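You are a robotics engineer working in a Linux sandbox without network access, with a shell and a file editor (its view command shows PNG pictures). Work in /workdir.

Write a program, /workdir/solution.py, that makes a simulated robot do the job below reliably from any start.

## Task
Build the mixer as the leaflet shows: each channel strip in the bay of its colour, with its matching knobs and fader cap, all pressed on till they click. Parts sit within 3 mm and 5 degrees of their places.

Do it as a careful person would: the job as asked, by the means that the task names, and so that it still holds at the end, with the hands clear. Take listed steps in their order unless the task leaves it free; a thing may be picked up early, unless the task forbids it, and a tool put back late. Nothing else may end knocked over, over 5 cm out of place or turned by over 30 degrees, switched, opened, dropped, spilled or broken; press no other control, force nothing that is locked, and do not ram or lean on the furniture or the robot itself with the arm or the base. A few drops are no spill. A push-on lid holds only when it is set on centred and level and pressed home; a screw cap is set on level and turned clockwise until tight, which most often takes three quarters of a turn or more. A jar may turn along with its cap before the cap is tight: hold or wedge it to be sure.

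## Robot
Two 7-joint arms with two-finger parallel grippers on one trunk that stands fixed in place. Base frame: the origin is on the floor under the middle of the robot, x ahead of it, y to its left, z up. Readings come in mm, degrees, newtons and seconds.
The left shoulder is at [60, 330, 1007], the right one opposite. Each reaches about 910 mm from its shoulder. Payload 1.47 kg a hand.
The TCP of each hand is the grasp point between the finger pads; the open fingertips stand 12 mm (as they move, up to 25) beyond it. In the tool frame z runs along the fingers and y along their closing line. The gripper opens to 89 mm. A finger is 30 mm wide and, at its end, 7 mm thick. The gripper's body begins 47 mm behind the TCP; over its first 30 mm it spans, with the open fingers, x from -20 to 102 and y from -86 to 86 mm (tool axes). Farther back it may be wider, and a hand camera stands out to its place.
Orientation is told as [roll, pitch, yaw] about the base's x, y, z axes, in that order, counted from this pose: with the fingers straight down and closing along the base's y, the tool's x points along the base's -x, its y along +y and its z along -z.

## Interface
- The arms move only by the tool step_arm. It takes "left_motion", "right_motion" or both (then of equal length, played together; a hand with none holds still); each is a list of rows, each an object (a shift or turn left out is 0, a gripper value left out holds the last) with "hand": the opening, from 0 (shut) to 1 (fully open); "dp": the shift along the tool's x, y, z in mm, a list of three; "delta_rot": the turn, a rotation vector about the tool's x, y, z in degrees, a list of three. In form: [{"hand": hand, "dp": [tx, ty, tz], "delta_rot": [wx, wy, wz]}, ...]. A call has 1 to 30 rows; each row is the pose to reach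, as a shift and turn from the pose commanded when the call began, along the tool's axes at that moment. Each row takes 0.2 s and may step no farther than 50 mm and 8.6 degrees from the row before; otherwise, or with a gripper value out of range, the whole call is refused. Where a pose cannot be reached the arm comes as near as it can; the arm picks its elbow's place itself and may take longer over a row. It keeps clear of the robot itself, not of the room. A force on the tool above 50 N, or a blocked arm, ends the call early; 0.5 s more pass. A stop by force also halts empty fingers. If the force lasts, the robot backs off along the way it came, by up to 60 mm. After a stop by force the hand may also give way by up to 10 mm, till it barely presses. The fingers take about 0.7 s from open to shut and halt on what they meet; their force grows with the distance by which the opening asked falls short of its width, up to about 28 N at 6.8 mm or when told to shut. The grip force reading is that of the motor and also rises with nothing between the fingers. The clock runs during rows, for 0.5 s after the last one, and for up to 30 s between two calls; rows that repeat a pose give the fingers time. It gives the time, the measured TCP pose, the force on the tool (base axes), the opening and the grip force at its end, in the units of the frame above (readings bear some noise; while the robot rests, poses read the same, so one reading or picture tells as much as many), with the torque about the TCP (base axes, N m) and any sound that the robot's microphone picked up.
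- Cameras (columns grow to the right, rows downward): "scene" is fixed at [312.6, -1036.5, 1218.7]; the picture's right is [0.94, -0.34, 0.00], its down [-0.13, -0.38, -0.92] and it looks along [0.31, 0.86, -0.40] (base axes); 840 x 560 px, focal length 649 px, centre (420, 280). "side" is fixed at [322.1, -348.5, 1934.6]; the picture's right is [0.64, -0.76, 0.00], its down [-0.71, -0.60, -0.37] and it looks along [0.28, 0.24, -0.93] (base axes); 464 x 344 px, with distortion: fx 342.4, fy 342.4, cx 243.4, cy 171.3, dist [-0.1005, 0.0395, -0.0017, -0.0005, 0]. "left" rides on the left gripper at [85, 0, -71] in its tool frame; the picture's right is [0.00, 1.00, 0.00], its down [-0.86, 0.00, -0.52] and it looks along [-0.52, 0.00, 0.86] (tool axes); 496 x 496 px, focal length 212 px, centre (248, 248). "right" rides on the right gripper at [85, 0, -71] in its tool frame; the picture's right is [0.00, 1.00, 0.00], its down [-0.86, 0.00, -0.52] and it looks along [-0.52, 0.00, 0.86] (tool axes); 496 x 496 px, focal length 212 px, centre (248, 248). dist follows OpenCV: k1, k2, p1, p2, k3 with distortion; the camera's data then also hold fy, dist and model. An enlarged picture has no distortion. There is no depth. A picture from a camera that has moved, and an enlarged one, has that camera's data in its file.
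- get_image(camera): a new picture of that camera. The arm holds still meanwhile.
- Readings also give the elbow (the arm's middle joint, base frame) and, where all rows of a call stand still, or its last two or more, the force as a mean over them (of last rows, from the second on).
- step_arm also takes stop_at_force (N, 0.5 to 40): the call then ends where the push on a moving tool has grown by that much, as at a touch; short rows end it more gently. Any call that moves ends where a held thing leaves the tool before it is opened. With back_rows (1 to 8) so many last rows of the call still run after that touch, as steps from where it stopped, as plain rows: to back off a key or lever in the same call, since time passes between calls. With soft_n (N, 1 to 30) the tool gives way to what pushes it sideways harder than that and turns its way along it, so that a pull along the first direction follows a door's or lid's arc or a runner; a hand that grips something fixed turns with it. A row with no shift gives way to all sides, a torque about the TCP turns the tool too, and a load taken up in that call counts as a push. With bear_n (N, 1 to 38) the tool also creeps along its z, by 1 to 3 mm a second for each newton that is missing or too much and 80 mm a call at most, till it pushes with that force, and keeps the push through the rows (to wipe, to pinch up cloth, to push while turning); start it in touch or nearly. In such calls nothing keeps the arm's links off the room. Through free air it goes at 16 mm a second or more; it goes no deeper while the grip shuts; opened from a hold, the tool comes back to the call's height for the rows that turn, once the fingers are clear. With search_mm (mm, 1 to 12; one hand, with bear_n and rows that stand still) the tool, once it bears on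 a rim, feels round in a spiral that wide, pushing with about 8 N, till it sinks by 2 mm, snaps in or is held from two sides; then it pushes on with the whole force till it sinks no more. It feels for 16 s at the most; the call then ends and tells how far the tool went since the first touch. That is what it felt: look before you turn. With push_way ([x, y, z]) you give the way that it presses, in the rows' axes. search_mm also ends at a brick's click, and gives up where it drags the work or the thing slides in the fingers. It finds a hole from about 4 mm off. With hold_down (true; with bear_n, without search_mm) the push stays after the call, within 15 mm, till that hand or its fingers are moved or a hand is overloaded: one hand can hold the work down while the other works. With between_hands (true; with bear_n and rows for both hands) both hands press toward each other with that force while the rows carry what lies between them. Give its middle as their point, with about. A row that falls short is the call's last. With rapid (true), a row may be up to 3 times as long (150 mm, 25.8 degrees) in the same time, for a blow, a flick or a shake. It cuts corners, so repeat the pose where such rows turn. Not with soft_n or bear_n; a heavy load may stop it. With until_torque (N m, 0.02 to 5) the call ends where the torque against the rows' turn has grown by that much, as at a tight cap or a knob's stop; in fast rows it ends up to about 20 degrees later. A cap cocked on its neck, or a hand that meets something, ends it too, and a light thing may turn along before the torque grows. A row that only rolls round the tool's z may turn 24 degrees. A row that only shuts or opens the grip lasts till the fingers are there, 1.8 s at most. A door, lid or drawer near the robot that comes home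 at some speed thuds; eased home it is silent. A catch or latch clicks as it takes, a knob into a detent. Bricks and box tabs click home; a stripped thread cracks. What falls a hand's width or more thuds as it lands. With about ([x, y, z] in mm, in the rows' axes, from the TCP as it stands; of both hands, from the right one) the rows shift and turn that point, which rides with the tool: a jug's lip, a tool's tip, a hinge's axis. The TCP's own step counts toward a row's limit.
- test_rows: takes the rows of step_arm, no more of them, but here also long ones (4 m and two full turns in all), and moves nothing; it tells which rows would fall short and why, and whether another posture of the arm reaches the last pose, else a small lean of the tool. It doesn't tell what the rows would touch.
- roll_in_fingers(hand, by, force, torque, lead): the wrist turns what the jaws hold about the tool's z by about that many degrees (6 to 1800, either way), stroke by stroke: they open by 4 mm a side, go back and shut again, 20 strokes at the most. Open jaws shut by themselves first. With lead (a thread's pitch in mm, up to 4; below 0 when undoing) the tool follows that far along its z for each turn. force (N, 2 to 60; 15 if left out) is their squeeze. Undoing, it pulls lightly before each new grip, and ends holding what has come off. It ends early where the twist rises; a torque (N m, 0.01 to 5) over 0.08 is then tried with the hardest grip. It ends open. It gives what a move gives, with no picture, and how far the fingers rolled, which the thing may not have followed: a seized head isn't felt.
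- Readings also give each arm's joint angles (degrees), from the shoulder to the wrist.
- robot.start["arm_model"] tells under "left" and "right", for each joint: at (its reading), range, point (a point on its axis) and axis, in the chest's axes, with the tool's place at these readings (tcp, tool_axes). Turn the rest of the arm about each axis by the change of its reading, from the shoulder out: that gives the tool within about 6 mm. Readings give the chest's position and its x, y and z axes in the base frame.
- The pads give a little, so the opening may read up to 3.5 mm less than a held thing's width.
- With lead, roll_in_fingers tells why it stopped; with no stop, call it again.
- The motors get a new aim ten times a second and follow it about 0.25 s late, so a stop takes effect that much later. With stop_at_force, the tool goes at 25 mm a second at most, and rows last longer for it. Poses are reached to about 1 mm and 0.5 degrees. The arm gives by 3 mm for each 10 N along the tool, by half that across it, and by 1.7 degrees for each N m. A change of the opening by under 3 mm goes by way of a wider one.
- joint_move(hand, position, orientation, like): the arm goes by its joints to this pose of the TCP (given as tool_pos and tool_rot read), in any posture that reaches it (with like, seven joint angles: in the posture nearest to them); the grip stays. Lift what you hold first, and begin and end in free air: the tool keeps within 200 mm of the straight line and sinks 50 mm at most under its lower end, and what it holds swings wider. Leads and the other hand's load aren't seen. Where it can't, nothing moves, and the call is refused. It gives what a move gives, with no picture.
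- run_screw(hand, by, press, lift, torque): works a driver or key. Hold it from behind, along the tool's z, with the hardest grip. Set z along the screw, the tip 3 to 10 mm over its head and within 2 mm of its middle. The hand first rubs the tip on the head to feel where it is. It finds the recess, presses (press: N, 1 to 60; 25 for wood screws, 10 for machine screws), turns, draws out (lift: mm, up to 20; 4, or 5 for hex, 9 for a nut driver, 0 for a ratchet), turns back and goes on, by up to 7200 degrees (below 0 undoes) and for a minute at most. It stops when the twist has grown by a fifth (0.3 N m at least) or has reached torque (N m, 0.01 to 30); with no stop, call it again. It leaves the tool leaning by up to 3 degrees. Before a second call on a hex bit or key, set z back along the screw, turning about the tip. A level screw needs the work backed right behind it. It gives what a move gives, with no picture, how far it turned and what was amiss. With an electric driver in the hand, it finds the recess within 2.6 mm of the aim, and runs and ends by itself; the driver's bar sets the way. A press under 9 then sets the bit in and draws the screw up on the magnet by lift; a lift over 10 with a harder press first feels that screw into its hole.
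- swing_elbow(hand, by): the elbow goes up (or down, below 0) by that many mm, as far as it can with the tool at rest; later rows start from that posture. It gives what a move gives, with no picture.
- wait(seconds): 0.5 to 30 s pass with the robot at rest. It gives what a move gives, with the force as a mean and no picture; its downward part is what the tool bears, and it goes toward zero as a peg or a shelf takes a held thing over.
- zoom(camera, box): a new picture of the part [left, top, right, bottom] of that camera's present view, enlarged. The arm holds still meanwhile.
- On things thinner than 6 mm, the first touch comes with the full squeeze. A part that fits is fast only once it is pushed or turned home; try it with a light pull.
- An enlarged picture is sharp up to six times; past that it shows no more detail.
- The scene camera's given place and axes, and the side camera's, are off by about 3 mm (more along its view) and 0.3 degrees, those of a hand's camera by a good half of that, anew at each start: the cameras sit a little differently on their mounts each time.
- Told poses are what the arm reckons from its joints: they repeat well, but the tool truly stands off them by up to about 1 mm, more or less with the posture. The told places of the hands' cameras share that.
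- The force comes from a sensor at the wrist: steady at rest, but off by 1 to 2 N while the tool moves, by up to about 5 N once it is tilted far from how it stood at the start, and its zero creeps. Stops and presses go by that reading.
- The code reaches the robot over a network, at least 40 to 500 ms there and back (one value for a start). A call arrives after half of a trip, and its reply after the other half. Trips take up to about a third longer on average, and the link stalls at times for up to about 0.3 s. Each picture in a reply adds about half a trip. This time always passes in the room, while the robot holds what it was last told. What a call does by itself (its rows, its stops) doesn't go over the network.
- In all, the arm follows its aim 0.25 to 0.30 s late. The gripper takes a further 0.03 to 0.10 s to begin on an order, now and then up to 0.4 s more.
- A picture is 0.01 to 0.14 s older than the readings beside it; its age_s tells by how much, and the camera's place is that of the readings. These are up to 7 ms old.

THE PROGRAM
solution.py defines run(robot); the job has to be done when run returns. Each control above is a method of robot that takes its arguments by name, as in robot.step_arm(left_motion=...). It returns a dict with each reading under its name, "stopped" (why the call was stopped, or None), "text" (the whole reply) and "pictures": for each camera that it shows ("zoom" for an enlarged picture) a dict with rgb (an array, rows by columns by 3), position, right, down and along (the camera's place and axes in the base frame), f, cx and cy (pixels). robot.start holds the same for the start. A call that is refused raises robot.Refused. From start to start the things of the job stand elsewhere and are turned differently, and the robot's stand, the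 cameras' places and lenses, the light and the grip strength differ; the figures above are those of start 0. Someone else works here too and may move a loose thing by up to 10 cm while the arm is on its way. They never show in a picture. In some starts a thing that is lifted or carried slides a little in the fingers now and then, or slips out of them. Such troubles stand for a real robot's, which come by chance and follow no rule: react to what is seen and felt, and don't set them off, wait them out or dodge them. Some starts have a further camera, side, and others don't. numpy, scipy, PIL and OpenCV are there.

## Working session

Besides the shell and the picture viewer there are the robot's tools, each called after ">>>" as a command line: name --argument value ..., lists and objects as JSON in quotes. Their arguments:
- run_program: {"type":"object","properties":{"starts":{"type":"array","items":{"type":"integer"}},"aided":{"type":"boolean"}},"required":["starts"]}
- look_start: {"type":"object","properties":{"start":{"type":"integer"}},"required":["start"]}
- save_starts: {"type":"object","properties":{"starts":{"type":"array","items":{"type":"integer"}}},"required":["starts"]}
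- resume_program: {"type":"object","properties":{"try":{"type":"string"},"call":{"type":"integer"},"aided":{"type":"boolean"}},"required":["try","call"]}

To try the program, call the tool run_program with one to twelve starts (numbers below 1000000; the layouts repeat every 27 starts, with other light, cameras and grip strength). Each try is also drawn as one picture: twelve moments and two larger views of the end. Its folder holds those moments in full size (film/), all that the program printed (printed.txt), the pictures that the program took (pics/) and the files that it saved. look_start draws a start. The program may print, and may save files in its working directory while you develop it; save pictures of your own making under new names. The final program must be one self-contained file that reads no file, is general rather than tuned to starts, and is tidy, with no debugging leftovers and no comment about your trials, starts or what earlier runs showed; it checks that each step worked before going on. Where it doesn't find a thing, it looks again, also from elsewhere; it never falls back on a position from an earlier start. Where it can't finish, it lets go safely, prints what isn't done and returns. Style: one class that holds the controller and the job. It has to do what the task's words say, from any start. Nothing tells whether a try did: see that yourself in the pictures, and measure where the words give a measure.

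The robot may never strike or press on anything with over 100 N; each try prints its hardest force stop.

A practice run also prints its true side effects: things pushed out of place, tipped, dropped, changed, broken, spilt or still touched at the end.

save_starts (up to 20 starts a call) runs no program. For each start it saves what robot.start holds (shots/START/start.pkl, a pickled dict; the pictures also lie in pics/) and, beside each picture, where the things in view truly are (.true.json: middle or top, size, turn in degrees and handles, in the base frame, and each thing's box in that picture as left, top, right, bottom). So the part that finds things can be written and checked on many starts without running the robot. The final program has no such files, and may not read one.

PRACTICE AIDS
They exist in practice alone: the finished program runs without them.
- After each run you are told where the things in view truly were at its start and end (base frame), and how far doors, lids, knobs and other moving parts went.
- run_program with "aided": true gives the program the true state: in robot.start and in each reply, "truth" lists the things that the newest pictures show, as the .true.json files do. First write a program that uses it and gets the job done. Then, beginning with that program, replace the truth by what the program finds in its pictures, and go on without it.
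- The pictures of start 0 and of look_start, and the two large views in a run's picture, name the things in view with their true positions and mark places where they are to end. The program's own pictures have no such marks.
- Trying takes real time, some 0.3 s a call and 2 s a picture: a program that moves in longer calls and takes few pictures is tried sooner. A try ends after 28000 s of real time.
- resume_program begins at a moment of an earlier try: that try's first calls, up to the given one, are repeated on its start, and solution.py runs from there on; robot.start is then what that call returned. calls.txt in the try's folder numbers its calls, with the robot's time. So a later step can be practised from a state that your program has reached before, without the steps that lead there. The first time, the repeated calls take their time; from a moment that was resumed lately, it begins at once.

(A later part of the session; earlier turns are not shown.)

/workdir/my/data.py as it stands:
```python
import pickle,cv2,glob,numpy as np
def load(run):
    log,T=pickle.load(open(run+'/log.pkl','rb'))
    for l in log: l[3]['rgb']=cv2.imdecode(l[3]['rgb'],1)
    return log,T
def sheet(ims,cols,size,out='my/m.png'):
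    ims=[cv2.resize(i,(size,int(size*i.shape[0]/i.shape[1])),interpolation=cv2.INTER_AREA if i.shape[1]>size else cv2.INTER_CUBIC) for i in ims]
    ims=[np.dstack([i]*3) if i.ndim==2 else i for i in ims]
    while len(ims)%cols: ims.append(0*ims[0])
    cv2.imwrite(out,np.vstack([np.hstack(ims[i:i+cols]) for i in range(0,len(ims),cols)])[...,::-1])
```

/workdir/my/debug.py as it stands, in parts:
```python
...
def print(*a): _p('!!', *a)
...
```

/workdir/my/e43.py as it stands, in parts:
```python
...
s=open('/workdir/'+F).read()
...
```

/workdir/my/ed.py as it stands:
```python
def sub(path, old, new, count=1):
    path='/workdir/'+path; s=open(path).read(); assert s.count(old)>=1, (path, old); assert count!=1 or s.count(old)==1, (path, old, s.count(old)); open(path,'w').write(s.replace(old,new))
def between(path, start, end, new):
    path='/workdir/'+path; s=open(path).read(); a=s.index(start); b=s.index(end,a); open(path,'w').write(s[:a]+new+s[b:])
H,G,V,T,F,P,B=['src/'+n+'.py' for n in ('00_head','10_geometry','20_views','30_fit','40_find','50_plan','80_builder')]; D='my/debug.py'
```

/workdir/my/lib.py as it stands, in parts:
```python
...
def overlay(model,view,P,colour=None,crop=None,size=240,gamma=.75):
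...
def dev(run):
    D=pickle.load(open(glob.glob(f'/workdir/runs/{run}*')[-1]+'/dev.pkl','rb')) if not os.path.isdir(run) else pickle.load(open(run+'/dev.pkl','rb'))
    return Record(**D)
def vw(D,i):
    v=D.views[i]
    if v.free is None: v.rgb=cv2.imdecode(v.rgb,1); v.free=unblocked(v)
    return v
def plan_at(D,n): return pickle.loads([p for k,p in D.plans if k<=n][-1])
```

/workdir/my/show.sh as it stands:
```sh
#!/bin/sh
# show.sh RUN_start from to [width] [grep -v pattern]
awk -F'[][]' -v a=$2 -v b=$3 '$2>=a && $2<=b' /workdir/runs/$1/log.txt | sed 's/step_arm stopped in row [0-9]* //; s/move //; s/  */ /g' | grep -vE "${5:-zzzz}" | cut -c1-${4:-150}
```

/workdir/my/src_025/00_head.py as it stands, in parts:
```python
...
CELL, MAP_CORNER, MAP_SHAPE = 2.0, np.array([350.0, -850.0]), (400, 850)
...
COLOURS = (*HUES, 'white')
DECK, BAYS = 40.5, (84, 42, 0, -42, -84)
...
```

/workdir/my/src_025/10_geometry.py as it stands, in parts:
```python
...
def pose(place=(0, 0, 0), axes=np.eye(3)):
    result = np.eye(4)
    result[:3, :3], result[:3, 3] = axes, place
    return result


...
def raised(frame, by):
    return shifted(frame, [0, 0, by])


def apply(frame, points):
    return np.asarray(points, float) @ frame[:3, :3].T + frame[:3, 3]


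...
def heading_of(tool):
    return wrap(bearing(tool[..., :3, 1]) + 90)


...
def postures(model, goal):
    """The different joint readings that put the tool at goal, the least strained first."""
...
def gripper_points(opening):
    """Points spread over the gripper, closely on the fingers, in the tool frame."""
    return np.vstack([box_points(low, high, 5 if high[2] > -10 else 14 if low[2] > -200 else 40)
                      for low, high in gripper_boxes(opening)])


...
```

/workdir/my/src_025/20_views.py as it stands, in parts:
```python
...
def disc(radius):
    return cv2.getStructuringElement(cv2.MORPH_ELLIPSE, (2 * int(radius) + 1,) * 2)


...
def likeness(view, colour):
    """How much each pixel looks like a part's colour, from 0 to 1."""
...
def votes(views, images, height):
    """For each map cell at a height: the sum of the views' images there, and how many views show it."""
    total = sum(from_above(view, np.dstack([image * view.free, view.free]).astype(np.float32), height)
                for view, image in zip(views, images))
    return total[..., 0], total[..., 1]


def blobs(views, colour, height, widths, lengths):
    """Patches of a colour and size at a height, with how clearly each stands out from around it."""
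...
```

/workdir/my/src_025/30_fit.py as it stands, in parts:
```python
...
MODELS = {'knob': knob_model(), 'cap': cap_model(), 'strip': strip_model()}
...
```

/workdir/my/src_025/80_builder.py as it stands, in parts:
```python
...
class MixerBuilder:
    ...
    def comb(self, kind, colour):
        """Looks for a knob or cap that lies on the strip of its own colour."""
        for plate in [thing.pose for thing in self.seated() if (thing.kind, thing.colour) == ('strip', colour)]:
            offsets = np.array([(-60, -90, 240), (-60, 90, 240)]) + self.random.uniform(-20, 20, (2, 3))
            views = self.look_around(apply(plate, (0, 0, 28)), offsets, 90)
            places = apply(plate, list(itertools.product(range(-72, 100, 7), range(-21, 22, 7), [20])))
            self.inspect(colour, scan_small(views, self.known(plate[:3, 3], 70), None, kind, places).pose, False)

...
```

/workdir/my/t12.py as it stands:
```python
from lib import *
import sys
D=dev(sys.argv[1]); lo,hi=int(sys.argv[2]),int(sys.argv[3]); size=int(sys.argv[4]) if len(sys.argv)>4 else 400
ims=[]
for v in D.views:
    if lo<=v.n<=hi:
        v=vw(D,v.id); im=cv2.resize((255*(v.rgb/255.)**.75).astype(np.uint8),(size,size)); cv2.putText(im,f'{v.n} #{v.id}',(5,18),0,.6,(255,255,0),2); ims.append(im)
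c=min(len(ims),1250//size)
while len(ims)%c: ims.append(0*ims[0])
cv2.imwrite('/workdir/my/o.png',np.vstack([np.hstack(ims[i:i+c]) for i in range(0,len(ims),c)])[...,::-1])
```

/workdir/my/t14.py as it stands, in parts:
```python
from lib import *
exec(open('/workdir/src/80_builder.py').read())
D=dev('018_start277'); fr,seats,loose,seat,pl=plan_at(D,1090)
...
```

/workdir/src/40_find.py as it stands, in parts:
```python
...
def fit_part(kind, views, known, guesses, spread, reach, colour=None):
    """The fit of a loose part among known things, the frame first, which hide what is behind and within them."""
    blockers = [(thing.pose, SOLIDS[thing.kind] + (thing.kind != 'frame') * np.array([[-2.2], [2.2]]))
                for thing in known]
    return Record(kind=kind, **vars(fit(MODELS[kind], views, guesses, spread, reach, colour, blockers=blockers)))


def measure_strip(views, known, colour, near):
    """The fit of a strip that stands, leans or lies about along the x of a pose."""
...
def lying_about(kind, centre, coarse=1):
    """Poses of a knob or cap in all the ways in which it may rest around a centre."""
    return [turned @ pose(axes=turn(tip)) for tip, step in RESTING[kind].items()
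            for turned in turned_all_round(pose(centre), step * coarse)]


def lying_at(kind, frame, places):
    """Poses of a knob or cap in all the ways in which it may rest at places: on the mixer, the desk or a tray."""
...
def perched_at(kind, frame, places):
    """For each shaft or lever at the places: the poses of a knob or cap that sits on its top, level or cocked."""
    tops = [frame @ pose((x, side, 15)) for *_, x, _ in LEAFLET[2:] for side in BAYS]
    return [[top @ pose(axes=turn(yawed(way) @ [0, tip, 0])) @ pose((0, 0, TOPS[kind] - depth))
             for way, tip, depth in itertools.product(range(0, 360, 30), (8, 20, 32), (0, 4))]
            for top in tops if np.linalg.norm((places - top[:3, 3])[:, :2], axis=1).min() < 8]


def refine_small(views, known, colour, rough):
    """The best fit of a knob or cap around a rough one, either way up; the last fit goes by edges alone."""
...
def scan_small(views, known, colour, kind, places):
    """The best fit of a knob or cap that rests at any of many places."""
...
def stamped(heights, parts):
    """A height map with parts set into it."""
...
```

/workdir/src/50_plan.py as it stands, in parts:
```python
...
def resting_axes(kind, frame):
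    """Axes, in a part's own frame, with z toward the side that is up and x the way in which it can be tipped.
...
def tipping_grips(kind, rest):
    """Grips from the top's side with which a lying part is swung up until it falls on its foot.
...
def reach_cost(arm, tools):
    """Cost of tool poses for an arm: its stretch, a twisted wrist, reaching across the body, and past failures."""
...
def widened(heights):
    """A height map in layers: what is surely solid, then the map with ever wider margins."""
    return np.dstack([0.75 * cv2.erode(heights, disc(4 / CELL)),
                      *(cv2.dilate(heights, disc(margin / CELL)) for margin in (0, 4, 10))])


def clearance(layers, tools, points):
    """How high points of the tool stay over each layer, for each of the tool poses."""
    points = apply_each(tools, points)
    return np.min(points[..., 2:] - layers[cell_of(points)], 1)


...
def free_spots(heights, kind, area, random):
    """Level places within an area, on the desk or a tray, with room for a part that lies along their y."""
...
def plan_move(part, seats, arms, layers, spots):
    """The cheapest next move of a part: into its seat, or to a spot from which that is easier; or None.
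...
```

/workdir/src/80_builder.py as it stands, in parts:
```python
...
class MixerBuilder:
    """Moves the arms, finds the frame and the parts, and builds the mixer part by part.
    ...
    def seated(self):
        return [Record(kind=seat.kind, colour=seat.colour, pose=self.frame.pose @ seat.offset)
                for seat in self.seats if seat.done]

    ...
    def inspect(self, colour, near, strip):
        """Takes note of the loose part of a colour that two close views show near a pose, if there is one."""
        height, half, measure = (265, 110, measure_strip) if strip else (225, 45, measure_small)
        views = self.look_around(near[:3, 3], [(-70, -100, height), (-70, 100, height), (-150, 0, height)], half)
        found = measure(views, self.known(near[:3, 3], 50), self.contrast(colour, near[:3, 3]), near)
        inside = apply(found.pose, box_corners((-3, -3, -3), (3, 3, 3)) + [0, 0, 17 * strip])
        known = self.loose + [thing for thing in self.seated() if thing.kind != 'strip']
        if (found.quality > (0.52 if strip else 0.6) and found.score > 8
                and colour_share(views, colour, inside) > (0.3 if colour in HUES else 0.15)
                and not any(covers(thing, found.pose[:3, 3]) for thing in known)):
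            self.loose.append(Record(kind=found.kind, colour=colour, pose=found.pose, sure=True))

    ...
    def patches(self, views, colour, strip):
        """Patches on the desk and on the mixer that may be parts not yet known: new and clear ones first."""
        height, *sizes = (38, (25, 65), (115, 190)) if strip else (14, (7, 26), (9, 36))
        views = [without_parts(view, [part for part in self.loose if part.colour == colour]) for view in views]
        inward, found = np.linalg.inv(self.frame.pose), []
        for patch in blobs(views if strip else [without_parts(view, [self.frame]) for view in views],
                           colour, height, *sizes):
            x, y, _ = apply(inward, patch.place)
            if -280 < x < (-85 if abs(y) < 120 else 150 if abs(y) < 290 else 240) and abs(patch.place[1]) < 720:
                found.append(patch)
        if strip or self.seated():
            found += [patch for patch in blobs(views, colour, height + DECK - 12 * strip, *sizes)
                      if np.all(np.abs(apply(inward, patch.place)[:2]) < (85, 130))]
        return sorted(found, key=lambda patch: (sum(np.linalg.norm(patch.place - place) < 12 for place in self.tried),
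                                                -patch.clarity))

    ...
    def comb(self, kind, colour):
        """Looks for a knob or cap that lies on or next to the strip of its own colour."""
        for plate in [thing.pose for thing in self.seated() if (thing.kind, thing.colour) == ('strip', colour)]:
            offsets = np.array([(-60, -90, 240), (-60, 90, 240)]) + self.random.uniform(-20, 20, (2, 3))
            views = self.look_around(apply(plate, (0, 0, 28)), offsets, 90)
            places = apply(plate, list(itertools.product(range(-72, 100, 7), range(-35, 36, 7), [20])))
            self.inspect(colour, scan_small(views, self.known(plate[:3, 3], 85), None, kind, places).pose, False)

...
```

View /workdir/my/o.png

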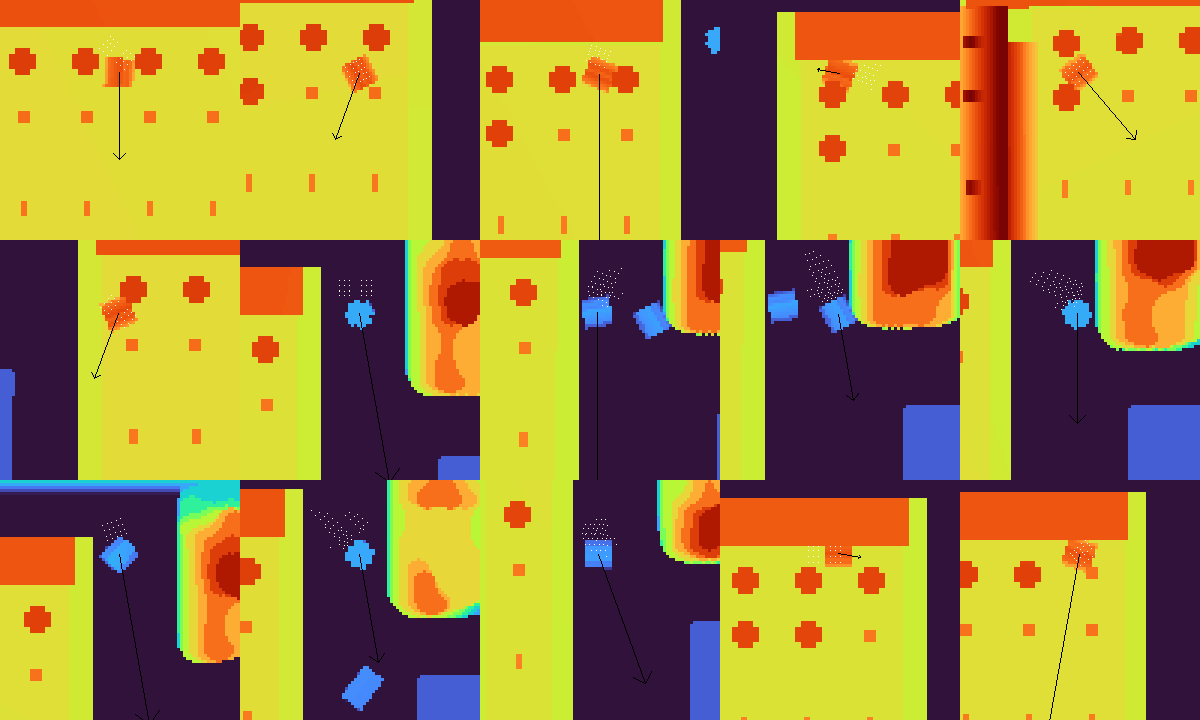

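```bash
cd /workdir; sh my/show.sh 025_start475 451 500 150 'pointer|fit '; grep -n 'inspect yellow' runs/025_start475/log.txt | tail -14 | cut -c1-100; echo; grep 'inspect blue' runs/025_start483/log.txt | tail -18| cut -c1-120; cd my; cat > t59.py <<'E'
from lib import *
for r,n in [('025_start481',302),('025_start481',324),('025_start481',359)]:
    D=dev(r); frame,seats,loose,seat,plan=plan_at(D,n)
    vs=[vw(D,v.id) for v in D.views if v.n<=n][-2:]
    t=time.time(); g=measure_strip(vs,[frame],'blue',pose((739.9,-87.4,52.5)))
    print(r,n,apply(np.linalg.inv(frame.pose),g.pose[:3,3]),Rotation.from_matrix(g.pose[:3,:3]).as_euler('xyz',degrees=True).round(),'q %.2f s %.1f'%(g.quality,g.score),'%.1fs'%(time.time()-t))
part=Record(kind='strip',colour='blue',pose=g.pose)
S=[Record(kind=s.kind,colour=s.colour,pose=frame.pose@s.offset) for s in seats if s.done]
for a in D.arms: a.failed=[]
hs=stamped(D.clutter.astype(np.float32),[frame,*S,*[l for l in loose if l.kind!='strip']]); L=widened(hs); rng=np.random.default_rng(0)
p=plan_move(part,np.array([frame.pose@seat.offset]),D.arms,L,free_spots(hs,'strip',D.area,rng))
print(resting_axes('strip',part.pose))
g=tipping_grips('strip',resting_axes('strip',part.pose))[0]; T=part.pose@g.tool
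print(T[:3,3],'h%.0f t%.0f'%(heading_of(T),np.degrees(np.arcsin(T[2,0]))),[reach_cost(a,T[None]) for a in D.arms],clearance(L,T[None],gripper_points(g.opening)))
if p:
    T=part.pose@p.grip.tool
    print(p.arm.hand,T[:3,3],'h%.0f t%.0f'%(heading_of(T),np.degrees(np.arcsin(T[2,0]))),'roll',np.degrees(np.arcsin(T[2,1])),p.grip.swing,p.grip.width,p.into_seat,'%.1f'%p.cost,clearance(L,T[None],gripper_points(p.grip.opening))[0],reach_cost(p.arm,T[None]),[len(postures(p.arm,raised(T,z))) for z in (0,35,90)])
E
python t59.py
```

```text
[451] inspect yellow [787.6 -32.8 52.2] q 0.78 s17 knob [787.4 -33. 51.9] [-90.9 23.2 157.5]
[451] PLAN yellow rear knob t 721.1 right [787.4 -33. 51.9] h68 t56 open 28 sw 70 -> [583.8 -20.8 0. ] cost 12.3
[451] RAKE yellow knob [55.6 65.1 11.9] right h60 t60 open 8 way [-59.7 0. 0. ] z 32 cost 13.2
[465] inspect yellow [727.8 -32.9 51.9] q 0.51 s3 None
[482] inspect yellow [509.7 131. 14. ] q 0.31 s-4 None
[488] inspect yellow [544.6 39.2 14. ] q 0.38 s-1 None
[500] inspect yellow [827.7 -68.7 68.9] q 0.48 s3 None
[500] PLAN yellow rear knob t 824.9 right [ 724.2 -526.8 16.4] h16 t30 open 28 sw 0 -> [ 698.9 -589. 0. ] cost 7.0
156:[692] inspect yellow [828.4 -48.   65. ] q 0.50 s3 None
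157:[715] inspect yellow [867.8 449.8  14. ] q 0.41 s1 None
158:[721] inspect yellow [515.  650.2  14. ] q 0.25 s-6 None
159:[727] inspect yellow [709.3 626.8  14. ] q 0.37 s-1 None
160:[734] inspect yellow [509.  148.1  14. ] q 0.34 s-2 None
161:[740] inspect yellow [545.9 649.   14. ] q 0.29 s-5 None
162:[753] inspect yellow [797.1 -56.   55.9] q 0.55 s7 None
201:[904] inspect yellow [796.  -56.8  55.6] q 0.49 s5 None
202:[927] inspect yellow [969.4 403.1  14. ] q 0.43 s1 None
203:[933] inspect yellow [876.8 410.5  14. ] q 0.48 s3 None
204:[939] inspect yellow [887.  424.7  14. ] q 0.42 s1 None
205:[945] inspect yellow [900.3 425.6  14. ] q 0.41 s1 None
206:[951] inspect yellow [867.7 450.2  14. ] q 0.41 s0 None
207:[963] inspect yellow [793.6 -57.9  60.9] q 0.56 s7 None

[132] inspect blue [ 601.9 -131.8   14. ] q 0.90 s27 cap [ 600.7 -130.4    6.3] [ 0.2  0.1 11.1]
[138] inspect blue [ 524.9 -251.2   14. ] q 0.86 s30 knob [ 521.9 -250.2    8.7] [  0.1  -0.1 -43.9]
[144] inspect blue [ 679.5 -462.8   14. ] q 0.90 s32 knob [ 679.7 -462.2   16.1] [ 0.1 -0.2  7.1]
[554] inspect blue [833.8 -90.6  53. ] q 0.64 s5 None
[571] inspect blue [955.8 418.9  14. ] q 0.44 s2 None
[577] inspect blue [838.5 241.2  14. ] q 0.36 s-2 None
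[589] inspect blue [ 834.7 -111.5   67.3] q 0.56 s4 None
[765] inspect blue [772.7 403.9  14. ] q 0.52 s6 None
[773] inspect blue [ 867.  -549.5   14. ] q 0.37 s-1 None
[779] inspect blue [ 908.2 -552.    14. ] q 0.38 s-1 None
[791] inspect blue [795.9 -92.2  59.6] q 0.53 s6 None
[814] inspect blue [955.9 422.9  14. ] q 0.42 s1 None
[826] inspect blue [798.3 -89.5  56. ] q 0.68 s7 None
[896] inspect blue [835.7 235.2  14. ] q 0.36 s-2 None
[908] inspect blue [799.9 -88.3  51.9] q 0.56 s4 None
[931] inspect blue [ 792.7 -533.5   14. ] q 0.45 s2 None
[939] inspect blue [955.7 423.8  14. ] q 0.41 s0 None
[951] inspect blue [799.  -91.5  57.2] q 0.61 s4 None
025_start481 302 [ 13.58 -39.97  12.68] [-41.   7.  -1.] q 0.49 s 10.7 2.2s
025_start481 324 [ 13.61 -40.15  12.63] [-41.   7.  -2.] q 0.49 s 10.5 2.1s
025_start481 359 [ 13.98 -40.05  13.07] [-41.   7.  -1.] q 0.49 s 10.5 2.1s
[[ 0.  1. -0.]
 [ 0.  0. -1.]
 [-1.  0.  0.]]
[741.75 -64.28  93.1 ] h-91 t-11 [array([45.82]), array([37.24])] [[36.86 25.74 24.88 16.19]]
right [ 741.96 -115.55   78.61] h-10 t2 roll -48.398110620273755 0 37.0 False 31.8 [  6.26  -5.27 -10.33 -17.15] [0.] [1, 1, 1]
```

```bash
cd /workdir; grep -hE 'inspect .* q 0\.(4[2-9]|5[0-9]) s(9|[1-9][0-9]) ' runs/02[345]*/log.txt | cut -c1-110 | head -20; cd my; cat > t60.py <<'E'
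from lib import *
import sys
for r,n,c,kind in eval(sys.argv[1]):
    D=dev(r); vs=[vw(D,v.id) for v in D.views if v.n<=n][-4:-2]
    frame,seats,loose,seat,plan=plan_at(D,n)
    S=[Record(kind=s.kind,colour=s.colour,pose=frame.pose@s.offset) for s in seats if s.done]
    plate=[t.pose for t in S if t.kind=='strip' and t.colour==c][0]
    places = apply(plate, list(itertools.product(range(-72, 100, 7), range(-35, 36, 7), [20])))
    known=lambda p,reach:[frame]+[t for t in S if t.kind!='strip' and np.linalg.norm(t.pose[:3,3]-p)<reach]
    t=time.time(); g=scan_small(vs,known(plate[:3,3],85),None,kind,places)
    print(r,n,[v.n for v in vs],g.kind,apply(np.linalg.inv(frame.pose),g.pose[:3,3]),Rotation.from_matrix(g.pose[:3,:3]).as_euler('xyz',degrees=True).round(),'q %.2f s %.1f'%(g.quality,g.score),'%.1fs'%(time.time()-t))
E
python t60.py "[('025_start475',500,'yellow','knob'),('025_start475',753,'yellow','knob')]" & python t60.py "[('025_start483',589,'blue','knob'),('025_start483',791,'blue','knob')]"; wait; python t12.py 025_start475 466 497 300
```

```text
[302] inspect blue [739.9 -87.4  52.5] q 0.49 s11 None
[324] inspect blue [741.3 -82.   52.5] q 0.49 s11 None
[382] inspect blue [738.5 -81.8  52.5] q 0.47 s9 None
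025_start483 589 [580, 583] knob [ 77.52 -14.13  12.07] [-91.  60.  97.] q 0.81 s 15.4 13.8s
025_start483 791 [782, 785] knob [29.07 -0.09 13.6 ] [ 0. -0.  0.] q 0.76 s 23.1 14.4s
025_start475 500 [491, 494] knob [65.15 84.39 16.21] [-3.  1.  1.] q 0.60 s 7.0 13.7s
025_start475 753 [744, 747] knob [65.61 86.24 16.75] [-3.  6. -3.] q 0.57 s 6.2 14.9s
```

View /workdir/my/o.png

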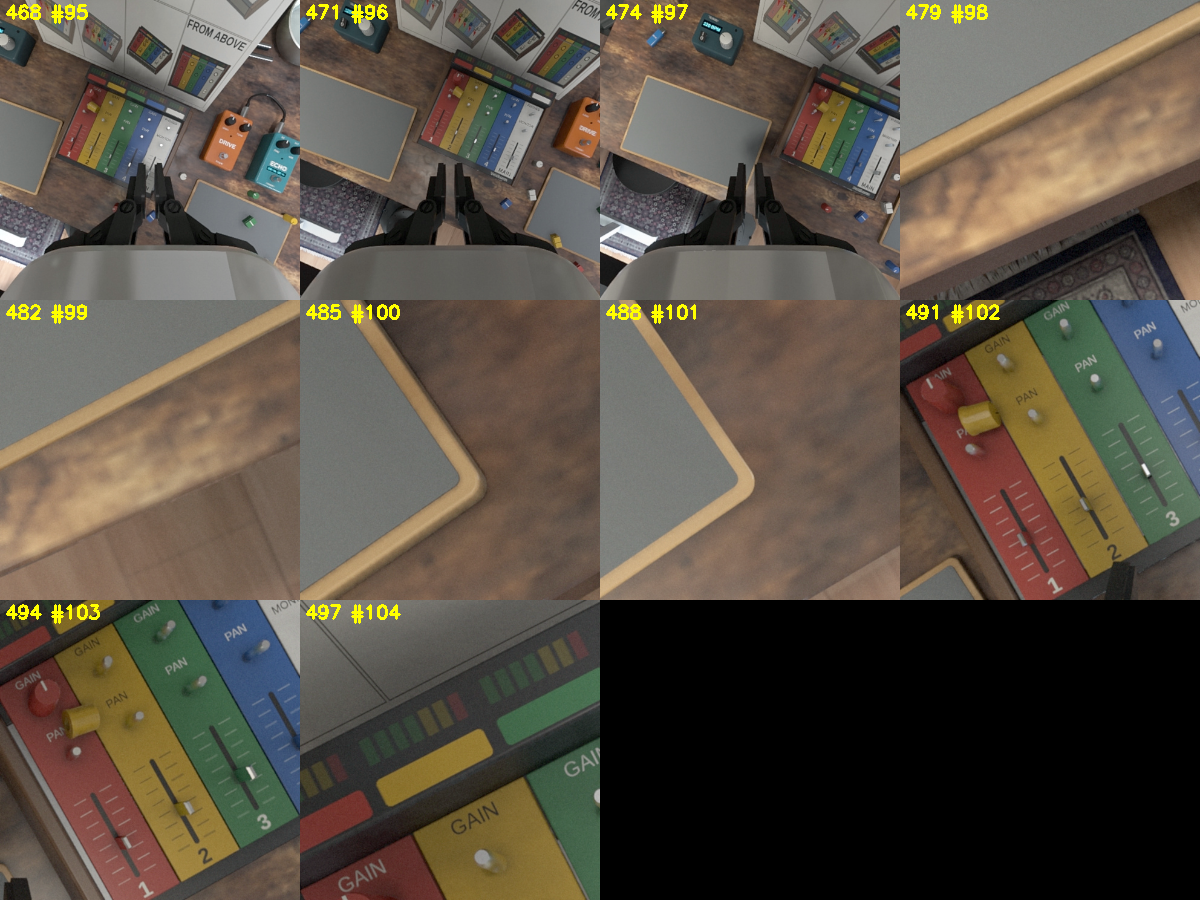

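```bash
cd /workdir; cat src/30_fit.py; cd my; cat > t61.py <<'E'
from lib import *
r,n,c,kind='025_start475',500,'yellow','knob'
D=dev(r); vs=[vw(D,v.id) for v in D.views if v.n<=n][-4:-2]
frame,seats,loose,seat,plan=plan_at(D,499)
S=[Record(kind=s.kind,colour=s.colour,pose=frame.pose@s.offset) for s in seats if s.done]
plate=[t.pose for t in S if t.kind=='strip' and t.colour==c][0]
K=[frame]+[t for t in S if t.kind!='strip']
P=np.array([776,-29,53.]); print(apply(np.linalg.inv(frame.pose),P),len(K))
for col in (None,'yellow','red'):
    g=refine_small(vs,K,col,fit_part('knob',vs,K,lying_about('knob',P),[4,4,3,12,12,15],4,col))
    print(col,apply(np.linalg.inv(frame.pose),g.pose[:3,3]),Rotation.from_matrix(g.pose[:3,:3]).as_euler('xyz',degrees=True).round(),'q %.2f s %.1f'%(g.quality,g.score))
places = apply(plate, list(itertools.product(range(-72, 100, 7), range(-35, 36, 7), [20])))
for col in (None,'yellow'):
  batches = [lying_at(kind, K[0].pose, places[k:k + 5]) for k in range(0, len(places), 5)]
  fits = [fit_part(kind, vs, K, g, [4, 4, 3, 12, 12, 15], 4, col) for g in batches + perched_at(kind, K[0].pose, places)]
  fits.sort(key=lambda f:-f.score)
  for g in fits[:7]: print(col,apply(np.linalg.inv(frame.pose),g.pose[:3,3]),'q %.2f s %.1f'%(g.quality,g.score))
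cv2.imwrite('o.png',np.hstack([overlay(MODELS['knob'],v,refine_small(vs,K,None,fit_part('knob',vs,K,lying_about('knob',P),[4,4,3,12,12,15],4,None)).pose,None,30,400) for v in vs])[...,::-1])
E
python t61.py
```

```text
# ---------------------------------------------------------------- models made of edges

def line(start, end, first, second, count, weight=1.0, inner=0.4):
    """Samples of a straight edge between two faces: point, direction, both normals, two weights.

    weight counts where the edge is an outline, inner where both of its faces are seen."""
    start, end = np.array(start, float), np.array(end, float)
    steps = (np.arange(count) + 0.5) / count
    return [(*(start + t * (end - start)), *unit(end - start), *first, *second, weight, inner) for t in steps]


def rectangle(low, high, z, counts, up=1, flat=False, **weights):
    """A level rectangle: the rim of a box's top or bottom, or if flat a marking on it."""
    corners = [(low[0], low[1], z), (high[0], low[1], z), (high[0], high[1], z), (low[0], high[1], z)]
    sides = [(0, -1, 0), (1, 0, 0), (0, 1, 0), (-1, 0, 0)]
    return [sample for k in range(4) for sample in
            line(corners[k], corners[(k + 1) % 4], (0, 0, up), (0, 0, up) if flat else sides[k],
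                 counts[k % 2], **weights)]


def uprights(low, high, count):
    """The four upright edges of a box."""
    return [sample for (x, a), (y, b) in itertools.product(((low[0], -1), (high[0], 1)), ((low[1], -1), (high[1], 1)))
            for sample in line((x, y, low[2]), (x, y, high[2]), (a, 0, 0), (0, b, 0), count)]


def slope(around, rise):
    """Normal of a round face, at an angle around its axis and an angle above the level."""
    return yawed(around) @ turn([0, -rise, 0])[:, 0]


def ring(radius, z, below, above, **weights):
    return [sample for around in range(0, 360, 15) for sample in
            line(yawed(around) @ (radius, -1, z), yawed(around) @ (radius, 1, z),
                 slope(around, below), slope(around, above), 1, **weights)]


def flank(low, high, count):
    """Outline samples of a cone's side, from one (radius, height) to another."""
    rise = bearing([high[1] - low[1], low[0] - high[0]])
    return [sample for around in range(0, 360, 15) for sample in
            line(yawed(around) @ (low[0], 0, low[1]), yawed(around) @ (high[0], 0, high[1]),
                 slope(around - 7.5, rise), slope(around + 7.5, rise), count, inner=0)]


def make_model(samples, boxes=()):
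    table = np.array(samples, float)
    return Record(points=table[:, :3], directions=table[:, 3:6], first=table[:, 6:9], second=table[:, 9:12],
                  outline=table[:, 12], inner=table[:, 13], boxes=[np.array(box, float) for box in boxes])


def knob_model():
    return make_model(ring(3.2, -8.5, -90, -90) + ring(8.45, -8.5, -90, 0) + flank((7.95, -4), (7.5, 7.7), 5)
                      + ring(7.5, 7.7, 2, 50, inner=0) + ring(7.03, 8.6, 50, 90, inner=0.8)
                      + rectangle((1.5, -0.65), (6.5, 0.65), 8.7, (5, 0), flat=True, inner=1.2))


def cap_model():
    body = (-11.95, -6.95, -6.5), (11.95, 6.95, 3.5)
    return make_model(rectangle(*body, -6.5, (8, 5), up=-1) + uprights(*body, 4)
                      + rectangle((-11.5, -6.5), (11.5, 6.5), 6.35, (8, 5), inner=0.6)
                      + rectangle((-0.65, -5.8), (0.65, 5.8), 6.5, (0, 5), flat=True, inner=1.2)
                      + rectangle((-4.5, -1.8), (4.5, 1.8), -6.5, (4, 2), up=-1, flat=True, inner=0.6))


def fader_scale(x, y, z):
    """The slot and the ticks on a plate whose top has its middle at x, y, z."""
    samples = rectangle((x - 64.2, y - 1.7), (x - 5, y + 1.7), z, (8, 1), flat=True, inner=1)
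    for tick, aside in itertools.product(x - 6.65 - 8 * np.arange(8), (y - 9, y + 9)):
        samples += rectangle((tick - 0.48, aside - 3), (tick + 0.48, aside + 3), z, (0, 1), flat=True, inner=0.6)
    return samples


def strip_model():
    plate, body = ((-80, -20.6, 17), (80, 20.6, 20)), ((-72.5, -17, -17), (57.3, 17, 17))
    return make_model(rectangle(*plate, 20, (20, 8), inner=0.7) + rectangle(*plate, 17, (20, 8), up=-1, inner=0.2)
                      + rectangle((-71.7, -16.2), (56.5, 16.2), -16.2, (12, 6), up=-1, weight=0.6, inner=0.2)
                      + uprights((-72.5, -17, -14), (57.3, 17, 15), 5) + fader_scale(0, 0, 20), [plate, body])


def frame_model(empty):
    """The bays' labels, the rims of the empty bays and the plates in the others."""
    samples = []
    for side, is_empty in zip(BAYS, empty):
        samples += rectangle((91.95, side - 18.7), (101.35, side + 18.7), 18.8, (2, 5), flat=True, inner=1)
        if is_empty:
            samples += rectangle((-65.7, side - 17.65), (65.7, side + 17.65), 0, (10, 4), flat=True, inner=1)
        else:
            samples += rectangle((-72.1, side - 20.45), (87.9, side + 20.45), 4, (10, 4), flat=True, inner=1)
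            samples += fader_scale(7.9, side, 4)
    return make_model(samples)


MODELS = {'knob': knob_model(), 'cap': cap_model(), 'strip': strip_model()}


# ---------------------------------------------------------------- fitting

def edge_image(view, colour):
    """Edge strength by direction (two layers, at double angle) and likeness to a colour."""
    level = cv2.GaussianBlur(np.log(view.rgb.astype(np.float32) + 20), (0, 0), 1.0)
    across, down = (cv2.Sobel(level, -1, *order) / 8 for order in ((1, 0), (0, 1)))
    return np.dstack([np.sum(across ** 2 - down ** 2, 2), np.sum(2 * across * down, 2),
                      likeness(view, colour)]).astype(np.float32)


def sample_image(image, pixels):
    pixels = pixels.astype(np.float32)
    return np.concatenate([cv2.remap(image, pixels[k:k + 30000], None, cv2.INTER_LINEAR,
                                     borderMode=cv2.BORDER_REPLICATE) for k in range(0, len(pixels), 30000)])


def match_edges(model, poses, view, image, reach, coloured, blockers):
    """For each pose and sample: its lever, the direction across it, its weight, and the best edge near it."""
    axes, eye = poses[:, :3, :3].transpose(0, 2, 1), view.lens[:3, 3]
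    levers = model.points @ axes
    points = levers + poses[:, None, :3, 3]
    own_eye = np.einsum('kij,kj->ki', axes, eye - poses[:, :3, 3])[:, None]
    facing = [np.sum(unit(own_eye - model.points) * normal, -1) for normal in (model.first, model.second)]
    outline = (facing[0] > 0) ^ (facing[1] > 0)
    weights = np.where(outline, model.outline, model.inner * np.clip(np.minimum(*facing) / 0.3, 0, 1))
    pixels = project(view, points)
    weights *= np.all((pixels > 3) & (pixels < np.array(image.shape[1::-1]) - 4), -1)
    weights *= ~hidden(own_eye, model.points, [(low + 1, high - 1) for low, high in model.boxes])
    across = unit(np.cross(points - eye, model.directions @ axes))
    across *= np.where(np.sum(across * ((model.first + model.second) @ axes), -1) < 0, -1, 1)[..., None]
    shown = np.nonzero(weights)
    covered = behind_gripper(view, points[shown], 0.7)
    for frame, boxes in blockers:
        covered |= hidden(apply(np.linalg.inv(frame), eye), apply(np.linalg.inv(frame), points[shown]), boxes)
    weights[shown] *= ~covered
    shown = np.nonzero(weights)
    offsets, strengths = np.zeros((2, *weights.shape))
    if len(shown[0]):
        per_mm = project(view, points[shown] + across[shown]) - pixels[shown]
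        scale = np.median(np.linalg.norm(per_mm, axis=1))
        step = np.clip(reach * scale / 10, 0.7, 2.5) / scale
        gap = int(np.ceil(2.5 / scale / step))
        steps = step * np.arange(-int(reach / step) - gap, int(reach / step) + gap + 1)
        profile = sample_image(image, pixels[shown][:, None] + steps[:, None] * per_mm[:, None])
        along = project(view, points[shown] + (model.directions @ axes)[shown]) - pixels[shown]
        double = 2 * np.arctan2(along[:, 1:], along[:, :1]).astype(np.float32)
        energy = np.maximum(-profile[..., 0] * np.cos(double) - profile[..., 1] * np.sin(double), 1e-9)
        before, middle, after = (energy[:, gap + k:len(steps) - gap + k] for k in (-1, 0, 1))
        strength = middle / (np.hypot(profile[..., 0], profile[..., 1])[:, gap:-gap] + 0.0005)
        strength *= (middle >= before) & (middle >= after)
        if coloured:
            fall = np.clip(2 * (profile[:, :-2 * gap, 2] - profile[:, 2 * gap:, 2]), 0, 1)
            strength = np.where(outline[shown][:, None], np.sqrt(strength) * (0.4 + 0.6 * fall), strength)
        best = np.arange(len(strength)), np.argmax(strength / (1 + (steps[gap:-gap] / reach) ** 2), 1)
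        a, b, c = (np.sqrt(values[best]) for values in (before, middle, after))
        offsets[shown] = steps[gap:-gap][best[1]] + step * np.clip((c - a) / (4 * b - 2 * a - 2 * c + 1e-9), -0.5, 0.5)
        strengths[shown] = strength[best]
    return levers, across, weights, offsets, strengths


def fit(model, views, guesses, spread, reach, colour=None, axes=np.eye(3), blockers=()):
    """The pose, near one of the guesses, at which a model's edges lie best on the pictures' edges.

    spread tells how far the guesses may be off, along and about the axes. Returns the pose with
    its quality (the share of the edges that were found) and score (found less missing)."""
    images = [edge_image(view, colour) for view in views]
    guesses = np.array(guesses).reshape(-1, 4, 4)
    poses = guesses.copy()
    both = np.kron(np.eye(2), axes)
    prior = both @ np.diag(np.append(spread[:3], np.radians(spread[3:])) ** -2.0) @ both.T
    pixel = np.median([np.linalg.norm(view.lens[:3, 3] - poses[0, :3, 3]) / view.f for view in views])
    reaches = np.maximum([*np.geomspace(reach, 0.9, 7), 0.8, 0.8], 2 * pixel)
    for done, reach in enumerate(reaches, 1):
        matches = [match_edges(model, poses, view, image, reach, colour, blockers)
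                   for view, image in zip(views, images)]
        levers, across, weights, offsets, strengths = (np.concatenate(part, 1) for part in zip(*matches))
        found = weights * strengths / (1 + (2 * offsets / reach) ** 2)
        scores = np.sum(found - 0.4 * weights, 1)
        if done == len(reaches):
            best = scores.argmax()
            return Record(pose=poses[best], score=scores[best] / len(views),
                          quality=found[best].sum() / max(weights[best].sum(), 10))
        trust = found / (1 + (2 * offsets / reach) ** 2) / (0.5 * reach) ** 2
        rows = np.concatenate([across, np.cross(levers, across)], -1)
        drift = np.hstack([poses[:, :3, 3] - guesses[:, :3, 3],
                           np.radians(turn_of(poses[:, :3, :3] @ guesses[:, :3, :3].transpose(0, 2, 1)))])
        weighted = (rows * trust[..., None]).transpose(0, 2, 1)
        change = np.linalg.solve(weighted @ rows + prior, weighted @ offsets[..., None] - prior @ drift[..., None])
        poses[:, :3, 3] += change[:, :3, 0]
        poses[:, :3, :3] = turn(np.degrees(change[:, 3:, 0])) @ poses[:, :3, :3]
        if done > 1:
            keep = np.argsort(-scores)[:max(6, len(poses) // 3)]
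            poses, guesses = poses[keep], guesses[keep]
[44.13 69.14 13.  ] 2
None [43.91 71.25 12.61] [-91.  56. 167.] q 0.67 s 14.1
yellow [43.91 71.25 12.62] [ 91.  68. -12.] q 0.67 s 14.2
red [43.92 71.25 12.6 ] [ 90.  69. -12.] q 0.68 s 14.4
None [65.27 84.05 16.06] q 0.60 s 6.3
None [107.17  47.58  25.15] q 0.54 s 1.6
None [107.42  41.05  24.78] q 0.56 s 1.2
None [-36.48  70.18  12.42] q 0.42 s 0.7
None [97.87 32.82 24.7 ] q 0.45 s 0.7
None [96.15 14.81 26.9 ] q 0.37 s 0.2
None [61.77 70.23 12.25] q 0.40 s -0.1
yellow [65.42 84.31 16.17] q 0.53 s 4.7
yellow [98.27 34.73 24.28] q 0.52 s 1.7
yellow [43.33 71.14 12.77] q 0.42 s 1.3
yellow [101.9   28.68  25.29] q 0.41 s 0.4
yellow [96.94  7.02 26.81] q 0.00 s 0.0
yellow [103.94   7.02  26.8 ] q 0.00 s 0.0
yellow [104.33  50.68  27.28] q 0.12 s -0.6
```

View /workdir/my/o.png

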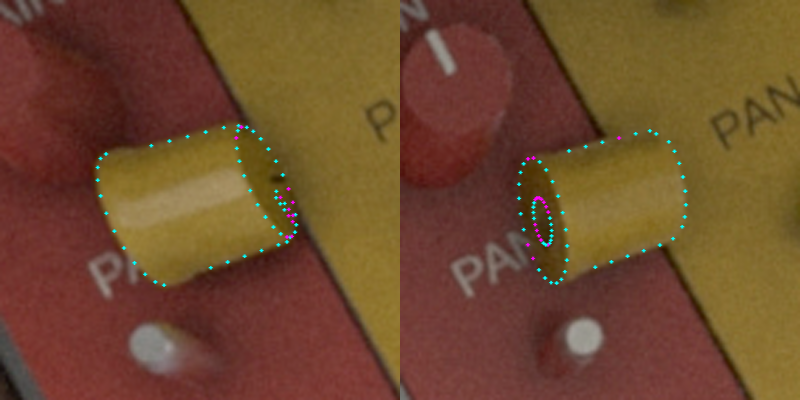

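```bash
cd /workdir; grep -n "def blobs" -A42 src/20_views.py; grep -n "def likeness" -A16 src/20_views.py
```

```text
140:def blobs(views, colour, height, widths, lengths):
141-    """Patches of a colour and size at a height, with how clearly each stands out from around it."""
142-    total, seen = votes(views, [likeness(view, colour) for view in views], height)
143-    share = cv2.GaussianBlur(total / np.maximum(seen, 1.5), (0, 0), widths[0] / 6 / CELL)
144-    found = []
145-    for level in np.arange(0.2, 0.9, 0.05):
146-        _, labels, stats, _ = cv2.connectedComponentsWithStats((share > level).astype(np.uint8))
147-        for label in np.flatnonzero(stats[:, cv2.CC_STAT_AREA] * CELL ** 2 > 0.7 * widths[0] * lengths[0])[1:]:
148-            left, top, columns, rows, area = stats[label]
149-            places = place_of(*np.nonzero(labels[top:top + rows, left:left + columns] == label))
150-            spread, axes = np.linalg.eigh(np.cov(places.T))
151-            width, length = np.sqrt(12 * np.abs(spread))
152-            if not (widths[0] < width < widths[1] and lengths[0] < length < lengths[1]
153-                    and area * CELL ** 2 > 0.75 * width * length):
154-                continue
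155-            place = np.append(places.mean(0) + np.array([top, left]) * CELL, height)
156-            same = [blob for blob in found if np.linalg.norm(blob.place - place) < lengths[1] / 3]
157-            if same:
158-                same[0].clarity += 1
159-            else:
160-                found.append(Record(colour=colour, place=place, yaw=bearing(axes[:, 1]), clarity=1))
161-    return found
102:def likeness(view, colour):
103-    """How much each pixel looks like a part's colour, from 0 to 1."""
104-    smooth = cv2.GaussianBlur(view.rgb, (0, 0), 0.8)
105-    hue, saturation, value = hsv_of(smooth)
106-    if colour not in HUES:
107-        brightness = np.log((smooth.min(2) / 255 + 0.02) / np.median(value[view.free > 0]))
108-        return np.clip((brightness + 0.5) / 1.5, 0, 1) * np.clip((0.33 - saturation) / 0.12, 0, 1)
109-    low, high, least = HUES[colour]
110-    return np.clip(np.minimum(hue - low, high - hue) / 4 + 0.5, 0, 1) * np.clip(3 * saturation / least - 2, 0, 1)
111-
112-
113-# ---------------------------------------------------------------- maps of the desk
114-
115-def cell_of(points):
116-    """Row and column of the map cells under points."""
117-    cells = np.rint((np.asarray(points)[..., :2] - MAP_CORNER) / CELL).astype(int)
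118-    return tuple(np.moveaxis(np.clip(cells, 0, np.subtract(MAP_SHAPE, 1)), -1, 0))
```

```bash
cd /workdir/my; python - <<'E'
from ed import *
sub(V,'''def blobs(views, colour, height, widths, lengths):
    """Patches of a colour and size at a height, with how clearly each stands out from around it."""
    total, seen = votes(views, [likeness(view, colour) for view in views], height)
    share = cv2.GaussianBlur(total / np.maximum(seen, 1.5), (0, 0), widths[0] / 6 / CELL)
''','''def blobs(views, colour, height, widths, lengths, within=1):
    """Patches of a colour and size at a height, within a mask on the map, with how clearly each stands out."""
    total, seen = votes(views, [likeness(view, colour) for view in views], height)
    share = cv2.GaussianBlur(total / np.maximum(seen, 1.5), (0, 0), widths[0] / 6 / CELL) * within
''')
sub(B,'''            found += [patch for patch in blobs(views, colour, height + DECK - 12 * strip, *sizes)
''','''            own = stamped(np.zeros(MAP_SHAPE, np.float32), [thing for thing in self.seated() if thing.colour == colour])
            found += [patch for patch in blobs(views, colour, height + DECK - 12 * strip, *sizes,
                                               cv2.dilate(own, disc(1)) == 0)
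''')
sub(B,'''"""Looks for a knob or cap that lies on or next to the strip of its own colour."""''','''"""Looks for a knob or cap that lies on the strip of its own colour."""''')
sub(B,"range(-35, 36, 7), [20])))","range(-24, 25, 6), [20])))")
sub(B,"found.quality > (0.52 if strip else 0.6)","found.quality > (0.46 if strip else 0.6)")
E
cat > t62.py <<'E'
from lib import *
exec(open('/workdir/src/80_builder.py').read())
for r,lo,hi,c in [('025_start475',466,474,'yellow'),('025_start483',555,564,'blue'),('025_start475',693,709,'yellow'),('025_start483',792,809,'blue')]:
    D=dev(r); vs=[vw(D,v.id) for v in D.views if lo<=v.n<=hi and v.f<220]
    b=MixerBuilder.__new__(MixerBuilder); b.frame,b.seats,b.loose,_,_=plan_at(D,hi); b.tried=[]
    print(r,len(vs),[(apply(np.linalg.inv(b.frame.pose),p.place).round().tolist(),p.clarity) for p in b.patches(vs,c,False)][:5])
    for o in COLOURS: print('   ',o,[(apply(np.linalg.inv(b.frame.pose),p.place).round().tolist(),p.clarity) for p in b.patches(vs,o,False) if p.place[2]>30])
E
python t62.py
```

```text
025_start475 3 [([40.0, 73.0, 14.0], 14)]
    red []
    yellow [([40.0, 73.0, 14.0], 14)]
    green []
    blue []
    white [([35.0, -127.0, 15.0], 1)]
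025_start483 3 [([77.0, -12.0, 13.0], 14), ([222.0, 468.0, -28.0], 5)]
    red []
    yellow []
    green []
    blue [([77.0, -12.0, 13.0], 14)]
    white [([43.0, -127.0, 13.0], 1)]
025_start475 5 [([138.0, 550.0, -27.0], 7), ([-215.0, 750.0, -28.0], 6), ([50.0, 72.0, 14.0], 6), ([-21.0, 727.0, -27.0], 3), ([-221.0, 248.0, -27.0], 2)]
    red [([-60.0, 110.0, 13.0], 2)]
    yellow [([50.0, 72.0, 14.0], 6)]
    green []
    blue []
    white []
025_start483 5 [([225.0, 470.0, -28.0], 9), ([55.0, -15.0, 14.0], 3)]
    red []
    yellow []
    green [([55.0, 26.0, 14.0], 1)]
    blue [([55.0, -15.0, 14.0], 3)]
    white []
```

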